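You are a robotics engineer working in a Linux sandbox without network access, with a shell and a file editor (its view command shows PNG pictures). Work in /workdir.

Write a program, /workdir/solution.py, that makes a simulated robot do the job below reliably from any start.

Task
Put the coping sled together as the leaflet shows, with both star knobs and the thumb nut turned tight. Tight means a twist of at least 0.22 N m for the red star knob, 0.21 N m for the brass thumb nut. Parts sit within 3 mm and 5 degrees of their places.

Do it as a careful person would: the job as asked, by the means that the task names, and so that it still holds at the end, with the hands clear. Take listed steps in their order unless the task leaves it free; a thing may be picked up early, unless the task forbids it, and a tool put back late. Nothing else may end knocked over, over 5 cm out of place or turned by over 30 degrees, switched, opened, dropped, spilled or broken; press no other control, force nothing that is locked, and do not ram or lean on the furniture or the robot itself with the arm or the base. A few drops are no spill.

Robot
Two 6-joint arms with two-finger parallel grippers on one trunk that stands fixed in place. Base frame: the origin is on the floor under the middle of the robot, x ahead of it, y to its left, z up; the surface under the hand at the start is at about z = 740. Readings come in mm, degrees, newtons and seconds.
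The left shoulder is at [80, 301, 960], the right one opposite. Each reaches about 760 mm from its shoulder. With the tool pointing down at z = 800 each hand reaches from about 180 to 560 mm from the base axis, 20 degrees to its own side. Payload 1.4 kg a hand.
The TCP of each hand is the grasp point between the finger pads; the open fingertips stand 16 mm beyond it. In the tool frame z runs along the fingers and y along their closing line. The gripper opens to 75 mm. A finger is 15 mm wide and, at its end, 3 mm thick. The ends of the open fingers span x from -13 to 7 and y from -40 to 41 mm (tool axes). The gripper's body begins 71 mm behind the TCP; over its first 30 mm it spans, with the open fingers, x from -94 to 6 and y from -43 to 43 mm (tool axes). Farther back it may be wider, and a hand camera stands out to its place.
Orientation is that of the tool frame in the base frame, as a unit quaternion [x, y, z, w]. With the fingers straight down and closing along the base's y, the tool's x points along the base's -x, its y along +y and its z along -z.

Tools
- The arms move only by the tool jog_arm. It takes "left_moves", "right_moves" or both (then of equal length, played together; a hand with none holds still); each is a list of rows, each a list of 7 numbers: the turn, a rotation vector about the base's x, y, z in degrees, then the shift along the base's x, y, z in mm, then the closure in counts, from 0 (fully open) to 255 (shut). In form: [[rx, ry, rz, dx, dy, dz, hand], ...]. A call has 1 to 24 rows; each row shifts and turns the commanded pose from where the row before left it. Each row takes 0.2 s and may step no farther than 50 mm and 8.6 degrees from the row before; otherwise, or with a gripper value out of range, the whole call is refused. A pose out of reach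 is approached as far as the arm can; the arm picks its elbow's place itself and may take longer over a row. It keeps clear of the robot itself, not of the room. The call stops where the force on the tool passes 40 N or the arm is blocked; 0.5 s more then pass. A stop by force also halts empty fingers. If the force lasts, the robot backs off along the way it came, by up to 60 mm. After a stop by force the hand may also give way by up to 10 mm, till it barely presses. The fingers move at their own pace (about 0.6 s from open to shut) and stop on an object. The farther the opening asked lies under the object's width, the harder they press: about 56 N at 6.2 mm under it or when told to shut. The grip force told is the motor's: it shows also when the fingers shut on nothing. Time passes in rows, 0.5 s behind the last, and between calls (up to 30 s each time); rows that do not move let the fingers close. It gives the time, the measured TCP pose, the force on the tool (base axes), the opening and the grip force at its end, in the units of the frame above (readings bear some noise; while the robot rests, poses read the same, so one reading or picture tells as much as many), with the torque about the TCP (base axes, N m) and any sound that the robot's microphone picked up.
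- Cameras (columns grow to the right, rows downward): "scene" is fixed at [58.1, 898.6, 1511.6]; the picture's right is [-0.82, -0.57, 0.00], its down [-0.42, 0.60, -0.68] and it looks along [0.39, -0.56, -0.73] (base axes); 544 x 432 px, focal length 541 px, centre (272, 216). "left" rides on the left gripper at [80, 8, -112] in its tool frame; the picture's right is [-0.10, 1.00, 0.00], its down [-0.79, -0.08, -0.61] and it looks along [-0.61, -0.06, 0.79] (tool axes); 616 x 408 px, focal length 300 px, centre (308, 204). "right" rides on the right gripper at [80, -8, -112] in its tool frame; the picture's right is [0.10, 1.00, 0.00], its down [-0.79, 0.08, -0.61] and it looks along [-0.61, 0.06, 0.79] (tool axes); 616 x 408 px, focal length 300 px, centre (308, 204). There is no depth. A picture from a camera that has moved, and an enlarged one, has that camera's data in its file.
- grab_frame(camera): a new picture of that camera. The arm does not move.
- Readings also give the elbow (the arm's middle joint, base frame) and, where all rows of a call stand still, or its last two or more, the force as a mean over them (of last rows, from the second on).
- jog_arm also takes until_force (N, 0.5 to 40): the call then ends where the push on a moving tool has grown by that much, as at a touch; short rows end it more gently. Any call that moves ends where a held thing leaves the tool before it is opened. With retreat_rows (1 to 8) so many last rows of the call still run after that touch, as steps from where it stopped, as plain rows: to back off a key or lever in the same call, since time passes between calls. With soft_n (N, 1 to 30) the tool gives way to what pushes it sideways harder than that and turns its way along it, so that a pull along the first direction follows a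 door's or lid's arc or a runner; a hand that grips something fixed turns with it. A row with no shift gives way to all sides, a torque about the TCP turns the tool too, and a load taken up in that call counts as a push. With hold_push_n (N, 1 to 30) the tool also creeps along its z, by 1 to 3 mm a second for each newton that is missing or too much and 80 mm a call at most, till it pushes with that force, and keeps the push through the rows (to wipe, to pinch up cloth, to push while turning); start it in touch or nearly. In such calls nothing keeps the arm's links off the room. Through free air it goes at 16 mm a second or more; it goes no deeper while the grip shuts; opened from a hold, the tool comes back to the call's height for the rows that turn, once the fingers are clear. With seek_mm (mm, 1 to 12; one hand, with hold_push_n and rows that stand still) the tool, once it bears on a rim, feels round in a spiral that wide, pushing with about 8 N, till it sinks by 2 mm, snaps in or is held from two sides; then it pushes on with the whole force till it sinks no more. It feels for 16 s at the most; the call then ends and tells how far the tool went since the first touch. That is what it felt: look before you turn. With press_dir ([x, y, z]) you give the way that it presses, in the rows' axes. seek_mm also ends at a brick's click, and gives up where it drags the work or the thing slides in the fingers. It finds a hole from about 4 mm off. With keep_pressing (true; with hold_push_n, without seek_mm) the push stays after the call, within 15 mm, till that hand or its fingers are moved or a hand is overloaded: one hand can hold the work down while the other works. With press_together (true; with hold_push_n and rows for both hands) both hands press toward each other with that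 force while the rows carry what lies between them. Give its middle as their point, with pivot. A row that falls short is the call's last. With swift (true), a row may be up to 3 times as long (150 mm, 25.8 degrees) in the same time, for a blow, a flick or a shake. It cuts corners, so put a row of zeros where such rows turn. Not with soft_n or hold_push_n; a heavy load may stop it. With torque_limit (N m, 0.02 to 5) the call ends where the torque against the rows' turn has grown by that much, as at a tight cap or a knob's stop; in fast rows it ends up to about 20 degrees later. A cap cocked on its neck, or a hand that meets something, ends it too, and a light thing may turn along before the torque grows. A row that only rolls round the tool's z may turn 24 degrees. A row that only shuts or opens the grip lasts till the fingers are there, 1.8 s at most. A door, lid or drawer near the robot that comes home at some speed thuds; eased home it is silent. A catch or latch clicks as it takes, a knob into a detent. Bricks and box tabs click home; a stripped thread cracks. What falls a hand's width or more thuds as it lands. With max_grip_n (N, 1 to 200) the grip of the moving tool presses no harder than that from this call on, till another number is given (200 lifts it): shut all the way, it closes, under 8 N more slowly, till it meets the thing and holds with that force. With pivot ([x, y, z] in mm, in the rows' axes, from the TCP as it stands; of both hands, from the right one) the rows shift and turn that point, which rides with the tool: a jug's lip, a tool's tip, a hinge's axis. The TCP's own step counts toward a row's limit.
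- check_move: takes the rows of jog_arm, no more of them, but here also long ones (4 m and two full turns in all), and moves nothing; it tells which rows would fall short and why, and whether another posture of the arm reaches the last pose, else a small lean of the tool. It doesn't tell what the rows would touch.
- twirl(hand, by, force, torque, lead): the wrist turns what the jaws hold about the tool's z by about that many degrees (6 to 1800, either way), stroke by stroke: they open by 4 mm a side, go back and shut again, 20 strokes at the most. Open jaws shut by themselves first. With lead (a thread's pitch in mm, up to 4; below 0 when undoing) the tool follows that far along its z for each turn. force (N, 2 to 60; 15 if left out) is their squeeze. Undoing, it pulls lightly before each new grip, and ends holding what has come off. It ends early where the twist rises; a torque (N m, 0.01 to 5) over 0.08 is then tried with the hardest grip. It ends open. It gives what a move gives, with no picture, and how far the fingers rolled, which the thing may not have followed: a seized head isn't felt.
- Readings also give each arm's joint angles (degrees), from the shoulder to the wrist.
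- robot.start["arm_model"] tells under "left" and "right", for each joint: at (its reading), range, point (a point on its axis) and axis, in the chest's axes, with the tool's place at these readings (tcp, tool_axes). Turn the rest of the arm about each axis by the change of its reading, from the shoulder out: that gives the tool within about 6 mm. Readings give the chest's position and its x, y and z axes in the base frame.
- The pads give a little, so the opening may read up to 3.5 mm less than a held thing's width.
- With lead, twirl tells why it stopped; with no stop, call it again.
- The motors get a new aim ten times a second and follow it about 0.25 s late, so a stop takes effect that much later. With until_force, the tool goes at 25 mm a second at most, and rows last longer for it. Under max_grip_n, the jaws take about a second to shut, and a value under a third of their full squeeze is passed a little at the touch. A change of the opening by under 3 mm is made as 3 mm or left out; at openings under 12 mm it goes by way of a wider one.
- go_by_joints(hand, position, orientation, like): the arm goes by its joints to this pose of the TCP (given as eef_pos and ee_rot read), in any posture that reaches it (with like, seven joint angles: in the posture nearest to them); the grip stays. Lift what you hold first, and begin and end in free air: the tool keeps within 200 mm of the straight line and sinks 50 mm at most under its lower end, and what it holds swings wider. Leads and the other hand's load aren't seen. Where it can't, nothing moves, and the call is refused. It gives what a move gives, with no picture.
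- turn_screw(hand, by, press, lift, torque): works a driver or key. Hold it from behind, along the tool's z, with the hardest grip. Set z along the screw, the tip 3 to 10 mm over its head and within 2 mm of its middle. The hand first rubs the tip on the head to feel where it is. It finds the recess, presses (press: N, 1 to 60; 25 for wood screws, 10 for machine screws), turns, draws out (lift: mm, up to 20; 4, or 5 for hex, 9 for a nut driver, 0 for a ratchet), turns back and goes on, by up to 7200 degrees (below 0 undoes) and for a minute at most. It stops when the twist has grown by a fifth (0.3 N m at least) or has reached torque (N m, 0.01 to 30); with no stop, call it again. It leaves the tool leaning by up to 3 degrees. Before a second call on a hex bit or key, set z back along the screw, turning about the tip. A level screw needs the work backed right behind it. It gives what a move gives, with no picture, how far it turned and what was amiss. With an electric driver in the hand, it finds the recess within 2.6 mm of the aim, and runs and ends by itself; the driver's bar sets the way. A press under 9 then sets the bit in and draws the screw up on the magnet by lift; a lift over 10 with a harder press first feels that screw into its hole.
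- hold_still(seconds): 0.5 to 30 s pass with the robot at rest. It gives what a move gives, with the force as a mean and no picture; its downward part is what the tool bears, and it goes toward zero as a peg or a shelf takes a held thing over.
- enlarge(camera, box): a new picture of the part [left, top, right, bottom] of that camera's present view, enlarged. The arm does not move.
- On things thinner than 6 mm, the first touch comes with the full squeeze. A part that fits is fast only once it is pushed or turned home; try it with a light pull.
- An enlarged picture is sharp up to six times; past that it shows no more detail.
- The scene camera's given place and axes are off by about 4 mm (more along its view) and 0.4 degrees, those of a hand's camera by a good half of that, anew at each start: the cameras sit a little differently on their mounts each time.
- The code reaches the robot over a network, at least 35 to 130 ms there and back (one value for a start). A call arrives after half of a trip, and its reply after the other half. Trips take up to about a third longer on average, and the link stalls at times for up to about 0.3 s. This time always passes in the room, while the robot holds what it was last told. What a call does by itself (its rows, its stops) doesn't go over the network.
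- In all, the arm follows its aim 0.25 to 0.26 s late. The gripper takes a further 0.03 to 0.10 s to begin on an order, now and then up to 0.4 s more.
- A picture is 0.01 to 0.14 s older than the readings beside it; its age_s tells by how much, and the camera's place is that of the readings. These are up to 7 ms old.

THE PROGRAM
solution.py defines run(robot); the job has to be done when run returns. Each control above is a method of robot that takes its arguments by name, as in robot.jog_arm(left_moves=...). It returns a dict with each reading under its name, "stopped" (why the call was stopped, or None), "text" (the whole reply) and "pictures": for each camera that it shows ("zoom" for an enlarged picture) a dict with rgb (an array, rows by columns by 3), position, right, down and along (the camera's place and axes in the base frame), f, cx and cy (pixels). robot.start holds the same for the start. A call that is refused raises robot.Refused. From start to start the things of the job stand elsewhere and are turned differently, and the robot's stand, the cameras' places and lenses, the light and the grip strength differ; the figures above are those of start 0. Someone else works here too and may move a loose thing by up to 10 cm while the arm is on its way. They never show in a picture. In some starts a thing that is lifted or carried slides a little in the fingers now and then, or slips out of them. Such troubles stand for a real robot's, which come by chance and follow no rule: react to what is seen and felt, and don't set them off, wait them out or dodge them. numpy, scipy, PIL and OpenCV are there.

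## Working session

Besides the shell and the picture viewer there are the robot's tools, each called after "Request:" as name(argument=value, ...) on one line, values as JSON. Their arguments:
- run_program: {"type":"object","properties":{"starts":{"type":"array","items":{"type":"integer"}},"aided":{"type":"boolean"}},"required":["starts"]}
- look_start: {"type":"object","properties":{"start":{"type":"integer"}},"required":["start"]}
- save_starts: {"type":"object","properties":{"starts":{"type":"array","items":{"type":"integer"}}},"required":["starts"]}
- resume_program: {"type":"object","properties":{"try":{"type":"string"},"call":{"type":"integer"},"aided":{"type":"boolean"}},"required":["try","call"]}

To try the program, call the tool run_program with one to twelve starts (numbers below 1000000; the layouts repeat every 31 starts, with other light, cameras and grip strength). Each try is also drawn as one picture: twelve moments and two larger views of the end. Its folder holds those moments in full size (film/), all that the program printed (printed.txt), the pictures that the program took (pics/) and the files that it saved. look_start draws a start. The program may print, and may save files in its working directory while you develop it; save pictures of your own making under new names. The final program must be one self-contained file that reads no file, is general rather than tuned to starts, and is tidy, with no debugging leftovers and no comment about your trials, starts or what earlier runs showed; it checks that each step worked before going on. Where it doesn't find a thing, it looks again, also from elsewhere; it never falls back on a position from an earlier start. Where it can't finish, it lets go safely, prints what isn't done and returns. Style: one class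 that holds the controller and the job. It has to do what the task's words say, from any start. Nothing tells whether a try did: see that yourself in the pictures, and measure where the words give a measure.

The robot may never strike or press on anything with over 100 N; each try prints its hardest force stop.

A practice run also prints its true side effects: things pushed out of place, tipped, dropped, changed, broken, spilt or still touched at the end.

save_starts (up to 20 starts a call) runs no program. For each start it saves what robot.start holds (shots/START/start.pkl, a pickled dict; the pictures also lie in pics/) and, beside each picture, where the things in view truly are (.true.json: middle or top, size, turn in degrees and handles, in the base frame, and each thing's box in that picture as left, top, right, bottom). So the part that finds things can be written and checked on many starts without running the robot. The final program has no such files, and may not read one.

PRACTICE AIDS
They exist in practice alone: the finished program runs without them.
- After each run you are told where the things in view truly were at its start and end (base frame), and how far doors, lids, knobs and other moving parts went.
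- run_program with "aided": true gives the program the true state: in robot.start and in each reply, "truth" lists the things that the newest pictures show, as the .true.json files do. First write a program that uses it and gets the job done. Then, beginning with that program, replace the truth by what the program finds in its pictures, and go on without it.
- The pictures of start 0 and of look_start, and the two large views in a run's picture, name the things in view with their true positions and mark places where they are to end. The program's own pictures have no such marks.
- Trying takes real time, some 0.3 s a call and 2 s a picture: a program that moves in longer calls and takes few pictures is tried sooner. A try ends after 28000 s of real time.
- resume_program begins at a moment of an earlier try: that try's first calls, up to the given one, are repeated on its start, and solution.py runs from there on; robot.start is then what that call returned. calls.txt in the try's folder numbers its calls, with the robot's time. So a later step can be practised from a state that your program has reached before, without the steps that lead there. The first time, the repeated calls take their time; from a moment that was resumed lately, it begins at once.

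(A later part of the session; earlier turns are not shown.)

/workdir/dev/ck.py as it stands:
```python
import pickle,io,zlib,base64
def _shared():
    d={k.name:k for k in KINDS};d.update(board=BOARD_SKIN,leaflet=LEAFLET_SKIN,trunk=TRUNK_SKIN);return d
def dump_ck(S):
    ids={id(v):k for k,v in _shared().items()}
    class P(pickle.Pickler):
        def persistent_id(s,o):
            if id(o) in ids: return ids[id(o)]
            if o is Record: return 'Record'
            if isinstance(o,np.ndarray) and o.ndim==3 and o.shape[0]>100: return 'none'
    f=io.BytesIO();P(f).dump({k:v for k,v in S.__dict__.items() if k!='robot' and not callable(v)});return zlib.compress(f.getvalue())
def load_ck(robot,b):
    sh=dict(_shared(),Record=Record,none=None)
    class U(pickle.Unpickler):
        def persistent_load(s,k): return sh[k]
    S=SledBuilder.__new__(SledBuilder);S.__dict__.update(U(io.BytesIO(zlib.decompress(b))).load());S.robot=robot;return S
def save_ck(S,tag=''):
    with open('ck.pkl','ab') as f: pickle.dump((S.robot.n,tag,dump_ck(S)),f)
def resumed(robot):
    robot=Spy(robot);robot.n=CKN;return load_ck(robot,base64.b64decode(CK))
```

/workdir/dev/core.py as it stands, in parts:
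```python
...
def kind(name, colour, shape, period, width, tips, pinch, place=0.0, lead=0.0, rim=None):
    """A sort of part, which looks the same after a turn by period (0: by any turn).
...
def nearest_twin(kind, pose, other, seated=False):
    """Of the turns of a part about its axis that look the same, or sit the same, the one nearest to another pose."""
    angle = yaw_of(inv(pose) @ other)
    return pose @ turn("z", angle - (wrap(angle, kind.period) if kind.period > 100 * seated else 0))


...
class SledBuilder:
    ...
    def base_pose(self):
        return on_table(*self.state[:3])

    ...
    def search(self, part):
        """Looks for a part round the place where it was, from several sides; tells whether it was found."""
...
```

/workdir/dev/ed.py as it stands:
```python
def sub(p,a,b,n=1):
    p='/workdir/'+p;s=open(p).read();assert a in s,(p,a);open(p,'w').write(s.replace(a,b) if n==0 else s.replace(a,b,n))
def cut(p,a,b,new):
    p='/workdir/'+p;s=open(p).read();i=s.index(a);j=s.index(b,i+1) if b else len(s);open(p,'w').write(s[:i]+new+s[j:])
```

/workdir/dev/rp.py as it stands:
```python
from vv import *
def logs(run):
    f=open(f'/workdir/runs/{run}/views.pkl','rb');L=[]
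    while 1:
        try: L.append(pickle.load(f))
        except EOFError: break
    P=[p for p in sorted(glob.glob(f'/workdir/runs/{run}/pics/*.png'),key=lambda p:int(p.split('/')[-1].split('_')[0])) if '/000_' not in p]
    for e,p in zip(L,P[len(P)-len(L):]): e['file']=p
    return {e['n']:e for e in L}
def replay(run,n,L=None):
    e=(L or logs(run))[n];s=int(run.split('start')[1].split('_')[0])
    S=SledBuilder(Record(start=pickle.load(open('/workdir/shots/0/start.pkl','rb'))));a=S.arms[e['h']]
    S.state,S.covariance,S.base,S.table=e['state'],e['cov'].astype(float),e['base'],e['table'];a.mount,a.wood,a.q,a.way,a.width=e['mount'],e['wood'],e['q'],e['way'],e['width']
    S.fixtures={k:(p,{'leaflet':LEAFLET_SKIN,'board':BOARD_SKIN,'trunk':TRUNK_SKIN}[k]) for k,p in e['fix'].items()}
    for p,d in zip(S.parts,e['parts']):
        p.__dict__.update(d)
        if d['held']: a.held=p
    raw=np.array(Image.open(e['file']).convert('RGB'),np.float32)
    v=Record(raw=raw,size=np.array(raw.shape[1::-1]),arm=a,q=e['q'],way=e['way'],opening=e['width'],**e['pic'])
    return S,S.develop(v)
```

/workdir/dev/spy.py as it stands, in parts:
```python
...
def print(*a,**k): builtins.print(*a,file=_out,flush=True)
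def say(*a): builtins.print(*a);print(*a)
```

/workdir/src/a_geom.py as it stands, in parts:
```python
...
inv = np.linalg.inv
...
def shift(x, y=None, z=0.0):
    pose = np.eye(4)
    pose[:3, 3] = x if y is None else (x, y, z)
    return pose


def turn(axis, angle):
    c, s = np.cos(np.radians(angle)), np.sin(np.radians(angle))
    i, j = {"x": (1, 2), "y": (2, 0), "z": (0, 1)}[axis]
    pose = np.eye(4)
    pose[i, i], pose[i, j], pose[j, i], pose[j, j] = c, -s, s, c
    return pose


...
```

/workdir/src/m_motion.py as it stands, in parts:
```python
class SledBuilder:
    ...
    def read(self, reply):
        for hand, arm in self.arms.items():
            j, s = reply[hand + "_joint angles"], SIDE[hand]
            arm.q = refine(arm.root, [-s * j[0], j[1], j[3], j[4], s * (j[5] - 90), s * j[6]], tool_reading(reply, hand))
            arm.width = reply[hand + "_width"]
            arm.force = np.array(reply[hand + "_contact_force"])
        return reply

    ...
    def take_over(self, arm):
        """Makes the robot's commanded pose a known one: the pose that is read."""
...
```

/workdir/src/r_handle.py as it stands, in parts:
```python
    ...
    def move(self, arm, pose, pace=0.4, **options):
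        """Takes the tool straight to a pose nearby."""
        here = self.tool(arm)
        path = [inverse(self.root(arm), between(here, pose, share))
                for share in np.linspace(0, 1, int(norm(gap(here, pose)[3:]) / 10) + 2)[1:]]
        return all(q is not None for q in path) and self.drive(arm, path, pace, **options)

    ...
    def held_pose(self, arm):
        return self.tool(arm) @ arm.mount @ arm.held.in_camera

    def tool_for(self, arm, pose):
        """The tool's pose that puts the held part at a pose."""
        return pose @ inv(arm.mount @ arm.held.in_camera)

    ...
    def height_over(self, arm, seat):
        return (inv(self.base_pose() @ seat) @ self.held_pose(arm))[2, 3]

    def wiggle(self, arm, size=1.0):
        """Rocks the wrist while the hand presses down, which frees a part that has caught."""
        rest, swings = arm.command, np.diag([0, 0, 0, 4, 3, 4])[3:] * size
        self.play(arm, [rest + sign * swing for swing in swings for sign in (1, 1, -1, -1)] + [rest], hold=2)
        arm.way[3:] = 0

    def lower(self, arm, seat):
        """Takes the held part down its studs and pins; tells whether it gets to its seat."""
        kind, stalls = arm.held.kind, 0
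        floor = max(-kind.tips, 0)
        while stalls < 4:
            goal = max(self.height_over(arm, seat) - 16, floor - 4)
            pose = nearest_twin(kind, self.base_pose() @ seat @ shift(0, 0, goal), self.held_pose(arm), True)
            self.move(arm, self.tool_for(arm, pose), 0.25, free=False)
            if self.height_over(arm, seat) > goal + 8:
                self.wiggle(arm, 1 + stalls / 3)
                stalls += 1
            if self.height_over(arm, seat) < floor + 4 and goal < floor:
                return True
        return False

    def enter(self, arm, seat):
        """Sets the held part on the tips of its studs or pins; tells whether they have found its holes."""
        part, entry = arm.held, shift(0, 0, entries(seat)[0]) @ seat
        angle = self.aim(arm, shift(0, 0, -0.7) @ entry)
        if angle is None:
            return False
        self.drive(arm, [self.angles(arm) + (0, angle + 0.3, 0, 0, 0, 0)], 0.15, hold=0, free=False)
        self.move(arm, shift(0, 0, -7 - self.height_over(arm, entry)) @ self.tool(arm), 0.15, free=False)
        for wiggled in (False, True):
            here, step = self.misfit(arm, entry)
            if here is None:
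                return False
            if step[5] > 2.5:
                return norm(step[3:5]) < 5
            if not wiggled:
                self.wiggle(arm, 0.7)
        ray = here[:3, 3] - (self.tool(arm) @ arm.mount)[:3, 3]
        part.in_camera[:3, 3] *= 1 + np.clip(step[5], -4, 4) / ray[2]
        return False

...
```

Request:
run_program(starts=[15,1,5,7])

```text
start 15: the program ran to its end; ended at 318 s after 343 calls; force stops 0; side effects: cs knob0 is still touched; cs knob0 does not stay where it was left; picture: runs/027_start15/film.png
truly, at the start (base frame, mm): green sled base middle [456.0, 262.0, 787.0], turned -81.0 degrees; cherry fence block middle [302.0, 207.0, 749.0], turned 24.0 degrees; black spacer middle [334.0, -30.0, 747.0], turned 47.0 degrees; thick steel washer middle [535.0, 62.0, 759.0], turned -86.0 degrees; cherry fence block middle [350.0, 485.0, 749.0], turned 111.0 degrees; black spacer middle [462.0, 95.0, 747.0], turned -161.0 degrees; thick steel washer middle [539.0, 2.0, 759.0], turned -86.0 degrees; blue clamp bar middle [373.0, 625.0, 745.0], turned 72.0 degrees; walnut grip middle [272.0, 109.0, 775.0], turned -17.0 degrees; orange chip guard middle [537.0, 514.0, 761.0], turned -9.0 degrees; red star knob middle [463.0, 31.0, 752.0], turned -53.0 degrees; red star knob middle [689.0, -65.0, 752.0], turned -67.0 degrees; brass thumb nut middle [461.0, -60.0, 748.0], turned 143.0 degrees; leaflet middle [683.0, 224.0, 873.0], turned -89.0 degrees; peg board middle [537.0, 32.0, 751.0], turned -86.0 degrees
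truly, at the end (base frame, mm): green sled base middle [456.0, 262.0, 787.0], turned -81.0 degrees; cherry fence block middle [429.0, 354.0, 761.0], turned 99.0 degrees; thick steel washer middle [444.0, 261.0, 796.0], turned -56.0 degrees; cherry fence block middle [443.0, 260.0, 761.0], turned 99.0 degrees; thick steel washer middle [429.0, 355.0, 796.0], turned 46.0 degrees; blue clamp bar middle [436.0, 308.0, 789.0], turned -81.0 degrees; walnut grip middle [272.0, 109.0, 775.0], turned -17.0 degrees; orange chip guard middle [517.0, 272.0, 773.0], turned -81.0 degrees; red star knob middle [431.0, 356.0, 831.0], turned -72.0 degrees; red star knob middle [689.0, -65.0, 752.0], turned -67.0 degrees; brass thumb nut middle [461.0, -60.0, 748.0], turned 143.0 degrees; leaflet middle [683.0, 224.0, 873.0], turned -89.0 degrees; red rosette middle [215.0, -710.0, 753.0], turned 180.0 degrees; notched maple strip middle [145.0, -730.0, 749.0], turned -90.0 degrees; peg board middle [536.0, 33.0, 751.0], turned -85.0 degrees; notched maple strip middle [100.0, -730.0, 749.0], turned -90.0 degrees
chip guard done True 74 78.4
fence block done True 111 109.0
fence block done True 157 144.2
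spacer done True 191 180.7
spacer done True 224 210.8
clamp bar done True 260 243.2
washer done True 297 274.5
washer done True 328 301.0
knob 343

start 1: the program ran to its end; ended at 165 s after 151 calls; force stops 0; side effects: cs fence0 is still touched; picture: runs/027_start1/film.png
truly, at the start (base frame, mm): green sled base middle [431.0, 152.0, 787.0], turned -33.0 degrees; cherry fence block middle [297.0, 389.0, 749.0], turned -10.0 degrees; black spacer middle [407.0, -238.0, 747.0], turned 31.0 degrees; thick steel washer middle [370.0, -51.0, 759.0], turned -93.0 degrees; cherry fence block middle [393.0, 434.0, 749.0], turned 74.0 degrees; black spacer middle [537.0, -14.0, 747.0], turned -97.0 degrees; thick steel washer middle [367.0, -111.0, 759.0], turned -93.0 degrees; blue clamp bar middle [396.0, 547.0, 745.0], turned -45.0 degrees; walnut grip middle [297.0, -210.0, 775.0], turned 72.0 degrees; orange chip guard middle [500.0, 433.0, 761.0], turned 102.0 degrees; red star knob middle [615.0, -147.0, 752.0], turned 31.0 degrees; red star knob middle [304.0, -106.0, 752.0], turned 74.0 degrees; brass thumb nut middle [521.0, -94.0, 748.0], turned -39.0 degrees; peg board middle [368.0, -81.0, 751.0], turned -93.0 degrees; leaflet middle [694.0, 184.0, 873.0], turned -90.0 degrees
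truly, at the end (base frame, mm): green sled base middle [431.0, 152.0, 787.0], turned -33.0 degrees; cherry fence block middle [426.0, 142.0, 802.0], turned -35.0 degrees; black spacer middle [407.0, -238.0, 747.0], turned 31.0 degrees; thick steel washer middle [370.0, -51.0, 759.0], turned -93.0 degrees; cherry fence block middle [345.0, 194.0, 761.0], turned 147.0 degrees; thick steel washer middle [367.0, -111.0, 759.0], turned -93.0 degrees; blue clamp bar middle [396.0, 547.0, 745.0], turned -45.0 degrees; walnut grip middle [297.0, -210.0, 775.0], turned 72.0 degrees; orange chip guard middle [465.0, 203.0, 773.0], turned -33.0 degrees; red star knob middle [615.0, -147.0, 752.0], turned 31.0 degrees; red star knob middle [304.0, -106.0, 752.0], turned 74.0 degrees; peg board middle [368.0, -81.0, 751.0], turned -93.0 degrees; leaflet middle [694.0, 184.0, 873.0], turned -90.0 degrees; red rosette middle [215.0, -760.0, 753.0], turned -180.0 degrees; notched maple strip middle [145.0, -780.0, 749.0], turned -90.0 degrees; notched maple strip middle [100.0, -780.0, 749.0], turned -90.0 degrees
chip guard done True 73 85.5
fence block done True 110 116.7

start 5: the program ran to its end; ended at 139 s after 134 calls; force stops 0; side effects: cs fence0 is still touched; picture: runs/027_start5/film.png
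truly, at the start (base frame, mm): green sled base middle [386.0, 147.0, 787.0], turned -172.0 degrees; cherry fence block middle [455.0, 338.0, 749.0], turned 37.0 degrees; black spacer middle [447.0, -207.0, 747.0], turned -23.0 degrees; thick steel washer middle [282.0, -3.0, 759.0], turned -89.0 degrees; cherry fence block middle [291.0, 276.0, 749.0], turned -97.0 degrees; black spacer middle [368.0, -74.0, 747.0], turned -124.0 degrees; thick steel washer middle [282.0, -63.0, 759.0], turned -89.0 degrees; blue clamp bar middle [393.0, 487.0, 745.0], turned -60.0 degrees; walnut grip middle [250.0, -276.0, 775.0], turned -80.0 degrees; orange chip guard middle [268.0, 454.0, 761.0], turned -95.0 degrees; red star knob middle [420.0, -64.0, 752.0], turned -91.0 degrees; red star knob middle [436.0, -362.0, 752.0], turned -172.0 degrees; brass thumb nut middle [519.0, -230.0, 748.0], turned 179.0 degrees; peg board middle [282.0, -33.0, 751.0], turned -89.0 degrees; leaflet middle [644.0, 84.0, 873.0], turned -90.0 degrees
truly, at the end (base frame, mm): green sled base middle [387.0, 147.0, 787.0], turned -172.0 degrees; cherry fence block middle [480.0, 172.0, 802.0], turned 7.0 degrees; black spacer middle [447.0, -207.0, 747.0], turned -23.0 degrees; thick steel washer middle [282.0, -3.0, 759.0], turned -89.0 degrees; cherry fence block middle [291.0, 276.0, 749.0], turned -97.0 degrees; black spacer middle [368.0, -74.0, 747.0], turned -124.0 degrees; thick steel washer middle [282.0, -63.0, 759.0], turned -89.0 degrees; walnut grip middle [250.0, -276.0, 775.0], turned -80.0 degrees; orange chip guard middle [396.0, 86.0, 773.0], turned -172.0 degrees; red star knob middle [420.0, -64.0, 752.0], turned -91.0 degrees; red star knob middle [436.0, -362.0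, 752.0], turned -172.0 degrees; brass thumb nut middle [519.0, -230.0, 748.0], turned 179.0 degrees; leaflet middle [644.0, 84.0, 873.0], turned -90.0 degrees; peg board middle [282.0, -33.0, 751.0], turned -89.0 degrees; red rosette middle [165.0, -860.0, 753.0], turned 180.0 degrees
chip guard done True 90 89.3

start 7: the program ran to its end; ended at 358 s after 381 calls; force stops 0; side effects: cs knob1 is still touched; cs knob1 does not stay where it was left; picture: runs/027_start7/film.png
truly, at the start (base frame, mm): green sled base middle [457.0, 202.0, 787.0], turned -93.0 degrees; cherry fence block middle [315.0, 394.0, 749.0], turned 84.0 degrees; black spacer middle [299.0, 244.0, 747.0], turned 174.0 degrees; thick steel washer middle [474.0, -5.0, 759.0], turned -107.0 degrees; cherry fence block middle [454.0, 531.0, 749.0], turned 165.0 degrees; black spacer middle [307.0, -12.0, 747.0], turned -17.0 degrees; thick steel washer middle [456.0, -62.0, 759.0], turned -107.0 degrees; blue clamp bar middle [334.0, 571.0, 745.0], turned -142.0 degrees; walnut grip middle [307.0, 120.0, 775.0], turned 116.0 degrees; orange chip guard middle [482.0, 400.0, 761.0], turned 170.0 degrees; red star knob middle [621.0, -160.0, 752.0], turned -45.0 degrees; red star knob middle [583.0, -65.0, 752.0], turned -53.0 degrees; brass thumb nut middle [412.0, -178.0, 748.0], turned 166.0 degrees; peg board middle [465.0, -33.0, 751.0], turned -107.0 degrees; red rosette middle [215.0, -710.0, 753.0], turned 180.0 degrees; leaflet middle [688.0, 200.0, 873.0], turned -88.0 degrees
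truly, at the end (base frame, mm): green sled base middle [457.0, 202.0, 787.0], turned -93.0 degrees; cherry fence block middle [445.0, 203.0, 761.0], turned 87.0 degrees; black spacer middle [446.0, 203.0, 777.0], turned -114.0 degrees; thick steel washer middle [445.0, 204.0, 796.0], turned -94.0 degrees; cherry fence block middle [450.0, 298.0, 761.0], turned 87.0 degrees; black spacer middle [450.0, 298.0, 777.0], turned 41.0 degrees; thick steel washer middle [451.0, 298.0, 796.0], turned -86.0 degrees; blue clamp bar middle [448.0, 251.0, 789.0], turned 87.0 degrees; walnut grip middle [307.0, 120.0, 775.0], turned 116.0 degrees; orange chip guard middle [518.0, 200.0, 773.0], turned -93.0 degrees; red star knob middle [621.0, -160.0, 752.0], turned -45.0 degrees; red star knob middle [453.0, 298.0, 832.0], turned 33.0 degrees; brass thumb nut middle [412.0, -178.0, 748.0], turned 166.0 degrees; leaflet middle [688.0, 200.0, 873.0], turned -88.0 degrees; red rosette middle [215.0, -710.0, 753.0], turned 180.0 degrees; peg board middle [462.0, -31.0, 751.0], turned -106.0 degrees
chip guard done True 86 87.2
fence block done True 123 118.2
fence block done True 172 154.9
spacer done True 214 191.3
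spacer done True 247 223.5
clamp bar done True 285 255.9
washer done True 316 282.4
washer done True 347 309.1
knob 381
```

```bash
cd /workdir && cat > dev/sm.py <<'E'
import sys,re,glob
for d in sorted(glob.glob('/workdir/runs/%s*'%sys.argv[1])):
    print('==',d.split('/')[-1],end='');k=0;last='';L=open(d+'/log.txt').read().split('\n')
    for l in L:
        m=re.match(r'\[(\d+) (\d+)s\] (\w+) ?(.*)',l)
        if not m:
            if l and not re.match(r'True \[|.* done ',l): print(' {%s}'%l.strip()[:90],end='')
            continue
        n,t,w,r=m.groups();sh=re.search(r'sh ([\d.]+)/([\d.]+)',r)
        if w=='plan': print('\n%s %ss %s'%(n,t,re.sub(r"np\.\w+|array|[()',]|\.(?=[ \]])",'',re.sub(r'\.\d\d','',r)).replace('  ',' ')),end=' |')
        elif w=='misfit':
            k+=1;last=r.split('|')[0]
            if sh and float(sh[1])<.7: print(' B%s:%s'%(n,sh[1]),end='')
        elif w in('measure_loose','measure_held'):
            dd=[float(x) for x in re.search(r'd \[(.*)\]',r)[1].split()]
            if float(sh[1])<.85 or float(sh[2])<.7 or 'False' in r or (w=='measure_held' and max(map(abs,dd[3:]))>2): print(' %s%s:%s/%s%s'%(w[8].upper(),n,sh[1],sh[2],'F'*('False' in r)),dd[3:],end='')
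        elif w=='aim': print(' a%d'%k,end='');k=0
        elif w=='enter': print(' in' if r=='True' else ' OUT%s%s'%(n,re.sub(r' +',' ',last[last.index('['):]) if '[' in last else ''),end='');k=0
        elif w=='wiggle': print(' ~',end='')
        elif w=='lower': print(' low',r,end='')
        elif w=='check_seat': print(' bias',last.split()[-1].strip(']'),'seat',r[0],sh[1],[float(x) for x in re.search(r'd \[(.*)\]',r)[1].split()][3:],end='');k=0
        else: print(' <%s %s %s>'%(n,w,r[:100]),end='')
    print()
E
python3 dev/sm.py 027
```

```text
== 027_start1
36 44s chip guard left 15 0 2.6 True [465 209 752 ] -33 | {take failed}
39 59s chip guard left 15 0 3.0 True [465 209 752 ] -33 | L44:0.59/0.42 [1.0, 0.0, -0.8] a3 in low True 0.9 bias -1.1 seat T 0.97 [-0.5, 0.0, 2.1]
73 86s fence block left 15 180 2.7 True [346 200 752 ] -123 | a3 in low True -0.1 bias -0.6 seat T 1.00 [-0.2, -0.0, 0.5]
110 117s fence block left 15 0 3.5 True [426 149 752 ] 57 | a4 in ~ ~ ~ ~ low False 40.8 {thread_on failed}
== 027_start15
36 42s chip guard left 15 0 2.5 True [516 273 752 ] -81 | a4 in low True 1.6 bias  seat T 1.00 [-0.5, 0.2, 1.1]
74 78s fence block left 15 180 3.8 True [429 355 752 ] -171 | a3 in low True -0.2 bias -0.4 seat T 1.00 [0.3, 0.5, 0.2]
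111 109s fence block left 15 0 2.6 True [444 261 752 ] 9 | a6 in low True -0.6 bias 0.4 seat T 1.00 [-0.3, -0.5, 0.4]
157 144s spacer left 15 255 2.6 True [429.5 355.5 770 ] 159 | a3 in low True 0.4 bias  seat T 0.82 [0.1, 0.0, 0.0]
191 181s spacer left 15 15 3.0 True [444 261 770 ] -21 | a3 in low True 0.9 bias  seat T 0.85 [-0.1, 0.6, 0.5]
224 211s clamp bar left 15 0 2.3 True [436 308 784 ] -81 | H232:1.00/0.98 [0.3, -2.1, 0.0] a3 in low True 3.7 bias -4.4 seat T 0.98 [-0.2, -0.2, 1.0]
260 243s washer left 25 300 4.3 True [429 355.4 794 ] 129 | a5 in low True 1.1 bias -1.4 seat T 0.88 [0.6, 0.5, 0.8]
297 274s washer left 15 0 3.3 True [444 261 794 ] 24 | a3 in low True 3.6 bias -4.1 seat T 0.94 [-0.0, 0.4, 0.7]
328 301s star knob left 15 342 2.4 True [429 355 799 ] -18 | L333:0.84/0.88 [-2.0, -0.5, 0.9] {knob 343}
== 027_start5
36 42s chip guard left 15 180 2.7 True [394 90 752 ] -171 | H52:0.98/1.00 [1.5, 0.1, -2.6] a3 ~ OUT67[ 0.8 1.1 0.7 -7.1 3.1 -2.5]  a4 in low True -0.7 bias 0.4 seat T 0.91 [-0.2, -0.6, 0.6]
90 89s fence block left 15 180 2.7 True [477 175 752 ] 99 | a5 in ~ ~ ~ ~ low False 40.2 {thread_on failed}
== 027_start7
36 43s chip guard left 15 180 4.3 True [516 200 752 ] -93 | a8 in low True -0.1 bias  seat T 0.99 [-0.1, -0.5, 1.6]
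86 87s fence block left 15 0 2.6 True [449 298.5 752 ] -3 | a3 in low True -1.3 bias -0.5 seat T 1.00 [-0.1, -0.2, 0.1]
123 118s fence block left 15 180 6.0 True [444.8 203 752 ] 177 | a7 in low True -1.0 bias 0.4 seat T 1.00 [0.3, -0.3, -0.0]
172 155s spacer left 15 300 2.7 True [449 298 770 ] 57 | a6 in low True -0.0 bias  seat T 0.86 [-0.0, -0.1, 0.6]
214 191s spacer left 15 270 3.4 True [444 203 770 ] 72 | a3 in low True 0.1 bias -1.2 seat T 0.91 [-0.3, -0.2, 1.0]
247 224s clamp bar left 15 0 2.5 True [446 251.1 784 ] -93 | a4 in low True -0.7 bias -0.4 seat T 0.96 [-0.2, -0.7, 1.0]
285 256s washer left 25 285 4.0 True [448 298 794 ] 27 | a3 in low True 0.5 bias -1.2 seat T 0.88 [-0.3, -0.0, 0.2]
316 282s washer left 15 330 2.7 True [444 203 794 ] 12 | a3 in low True 2.7 bias -3.6 seat T 0.69 [-0.2, 0.5, -0.6]
347 309s star knob right 25 378 10.2 False [370.  0. 740] 72 | L353:0.84/0.90 [-3.9, -0.5, 2.5] {set down True}
365 336s star knob left 15 270 2.2 True [448 298 799 ] 87 | {knob 381}
```

```bash
cd /workdir && cat > /tmp/e.py <<'E'
from ed import *
cut('src/r_handle.py','    def lower(self','    def enter','''    def sink(self, arm, seat, height):
        """Moves the held part to a height over its seat, or presses toward it; gives the height that it has then."""
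        pose = nearest_twin(arm.held.kind, self.base_pose() @ seat @ shift(0, 0, height), self.held_pose(arm), True)
        self.move(arm, self.tool_for(arm, pose), 0.25, free=False)
        return self.height_over(arm, seat)

    def lower(self, arm, seat):
        """Takes the held part down its studs and pins; tells whether it gets to its seat."""
        floor, height, stalls = max(-arm.held.kind.tips, 0), self.height_over(arm, seat), 0
        while stalls < 6:
            goal = max(height - 13, floor - 4)
            height = self.sink(arm, seat, goal)
            if goal < floor and height < floor + 4.5:
                return True
            if height > goal + 7:
                self.sink(arm, seat, height + 4)
                self.sink(arm, seat, height - 4 - stalls)
                self.wiggle(arm, 1 + stalls / 4)
                height, stalls = self.height_over(arm, seat), stalls + 1
        return False

''')
E
dev/py /tmp/e.py; grep -n "enter\|wiggle" runs/027_start1/log.txt | tail -6; cat > /tmp/e.py <<'E'
from rp import *
exec(open('/workdir/dev/ck.py').read())
L=logs('027_start1');n=max(k for k in L if k<140);print(n)
S,v=replay('027_start1',n);S.arms['right'].parked=True;S.arms['left'].closure=255
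pickle.dump((n,'',dump_ck(S)),open('/workdir/runs/027_start1/ck.pkl','ab'))
E
dev/py /tmp/e.py; cat > dev/t17.py <<'E'
def run(robot):
    S=resumed(robot);robot=S.robot;a=S.arms['left'];S.read(robot.hold_still(seconds=.5));S.take_over(a)
    seat=shift(0,-12,12)@turn('z',90);E=np.eye(6)
    def z(): return (inv(S.base_pose()@seat)@S.held_pose(a))[2,3]
    def to(h,dx=0,dy=0,pace=.25):
        pose=nearest_twin(a.held.kind,shift(dx,dy,0)@S.base_pose()@seat@shift(0,0,h),S.held_pose(a),True);S.move(a,S.tool_for(a,pose),pace,free=False)
    for trial in range(16):
        ang=np.radians(trial*30*5);dx,dy=4*np.cos(ang),4*np.sin(ang)
        to(48);to(47,dx,dy);to(30,dx,dy);z0=h=z();out=[];st=0
        while h>39 and st<6:
            S.sink(a,seat,h+4);h1=S.sink(a,seat,h-4-st);S.wiggle(a,1+st/4);h=z();st+=1;out.append('%.1f>%.1f'%(h1,h))
        say(trial,'off %.0f %.0f'%(dx,dy),'z %.1f'%z0,out)
E
```

```text
31:[100 107s] enter True
48:[140 139s] enter True
49:[143 146s] wiggle 
50:[145 152s] wiggle 
51:[147 158s] wiggle 
52:[149 164s] wiggle 
139
```

```bash
cd /workdir && ls && wc -l src/*.py && cat dev/build.py && cat dev/t15.py && cat dev/t17.py && cat dev/ck.py
```

```text
dev
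pics
runs
shots
solution.py
src
start0
  186 src/a_geom.py
  128 src/b_shape.py
  298 src/c_vis.py
  150 src/d_models.py
  151 src/m_motion.py
  110 src/n_sight.py
   77 src/o_plan.py
  102 src/p_survey.py
   76 src/q_grasp.py
  248 src/r_handle.py
 1526 total
import sys,glob,pickle,base64
parts=[open(f).read() for f in sorted(glob.glob('/workdir/src/[a-z]_*.py'))]
s=''.join(parts)
open('/workdir/dev/core.py','w').write(s)
for f in sys.argv[1:]:
    if ':' in f:
        run,n=f.split(':');h=open(f'/workdir/runs/{run}/ck.pkl','rb');b=None
        while 1:
            try: e=pickle.load(h)
            except EOFError: break
            if e[0]==int(n): b=e[2]
        s+='\n\nCKN=%s\nCK=%r\n'%(n,base64.b64encode(b))
    else: s+='\n\n'+open(f).read()
open('/workdir/solution.py','w').write(s)
def run(robot):
    robot=Spy(robot);S=SledBuilder(robot)
    for arm in S.arms.values(): S.take_over(arm)
    V=S.survey(STATIONS)
    for arm in S.arms.values(): arm.wood=wood_colour([v for v in V if v.arm is arm])
    V=[S.develop(v) for v in V]
    S.base=S.find_base(V);S.map_table(V);S.find_parts(V);S.find_board()
    print(S.base,S.state[:3],[(p.kind.name,None if p.pose is None else p.pose[:3,3].round()) for p in S.parts])
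    for part,(kind,seat) in list(zip(S.parts,STEPS))[:9]:
        for _ in range(4):
            save_ck(S,'step')
            way=S.plan(part,seat)
            if way is None: return
            arm=S.arms[way.hand]
            if not S.take(part,way):
                print('take failed')
                if arm.held or part.pose is None: return
                continue
            if not way.seated:
                print('set down',S.set_down(arm,way.target));continue
            seat=inv(S.base_pose())@way.target;seat=kind_seat(S,part,seat)
            if not S.thread_on(arm,seat): print('thread_on failed');return
            if kind is KNOB: save_ck(S,'knob');say('knob',robot.n);return
            S.let_go(arm,entries(seat)[0]+20);ok=S.check_seat(arm,part,seat);part.mounted=True;say(kind.name,'done',ok,robot.n,robot.clock)
            break
def kind_seat(S,part,seat):
    s=STEPS[[p is part for p in S.parts].index(True)][1]
    return nearest_twin(part.kind,s,seat,True)
def run(robot):
    S=resumed(robot);robot=S.robot;a=S.arms['left'];S.read(robot.hold_still(seconds=.5));S.take_over(a)
    seat=shift(0,-12,12)@turn('z',90);E=np.eye(6)
    def z(): return (inv(S.base_pose()@seat)@S.held_pose(a))[2,3]
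    def to(h,dx=0,dy=0,pace=.25):
        pose=nearest_twin(a.held.kind,shift(dx,dy,0)@S.base_pose()@seat@shift(0,0,h),S.held_pose(a),True);S.move(a,S.tool_for(a,pose),pace,free=False)
    for trial in range(16):
        ang=np.radians(trial*30*5);dx,dy=4*np.cos(ang),4*np.sin(ang)
        to(48);to(47,dx,dy);to(30,dx,dy);z0=h=z();out=[];st=0
        while h>39 and st<6:
            S.sink(a,seat,h+4);h1=S.sink(a,seat,h-4-st);S.wiggle(a,1+st/4);h=z();st+=1;out.append('%.1f>%.1f'%(h1,h))
        say(trial,'off %.0f %.0f'%(dx,dy),'z %.1f'%z0,out)
import pickle,io,zlib,base64
def _shared():
    d={k.name:k for k in KINDS};d.update(board=BOARD_SKIN,leaflet=LEAFLET_SKIN,trunk=TRUNK_SKIN);return d
def dump_ck(S):
    ids={id(v):k for k,v in _shared().items()}
    class P(pickle.Pickler):
        def persistent_id(s,o):
            if id(o) in ids: return ids[id(o)]
            if o is Record: return 'Record'
            if isinstance(o,np.ndarray) and o.ndim==3 and o.shape[0]>100: return 'none'
    f=io.BytesIO();P(f).dump({k:v for k,v in S.__dict__.items() if k!='robot' and not callable(v)});return zlib.compress(f.getvalue())
def load_ck(robot,b):
    sh=dict(_shared(),Record=Record,none=None)
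    class U(pickle.Unpickler):
        def persistent_load(s,k): return sh[k]
    S=SledBuilder.__new__(SledBuilder);S.__dict__.update(U(io.BytesIO(zlib.decompress(b))).load());S.robot=robot;return S
def save_ck(S,tag=''):
    with open('ck.pkl','ab') as f: pickle.dump((S.robot.n,tag,dump_ck(S)),f)
def resumed(robot):
    robot=Spy(robot);robot.n=CKN;return load_ck(robot,base64.b64decode(CK))
```

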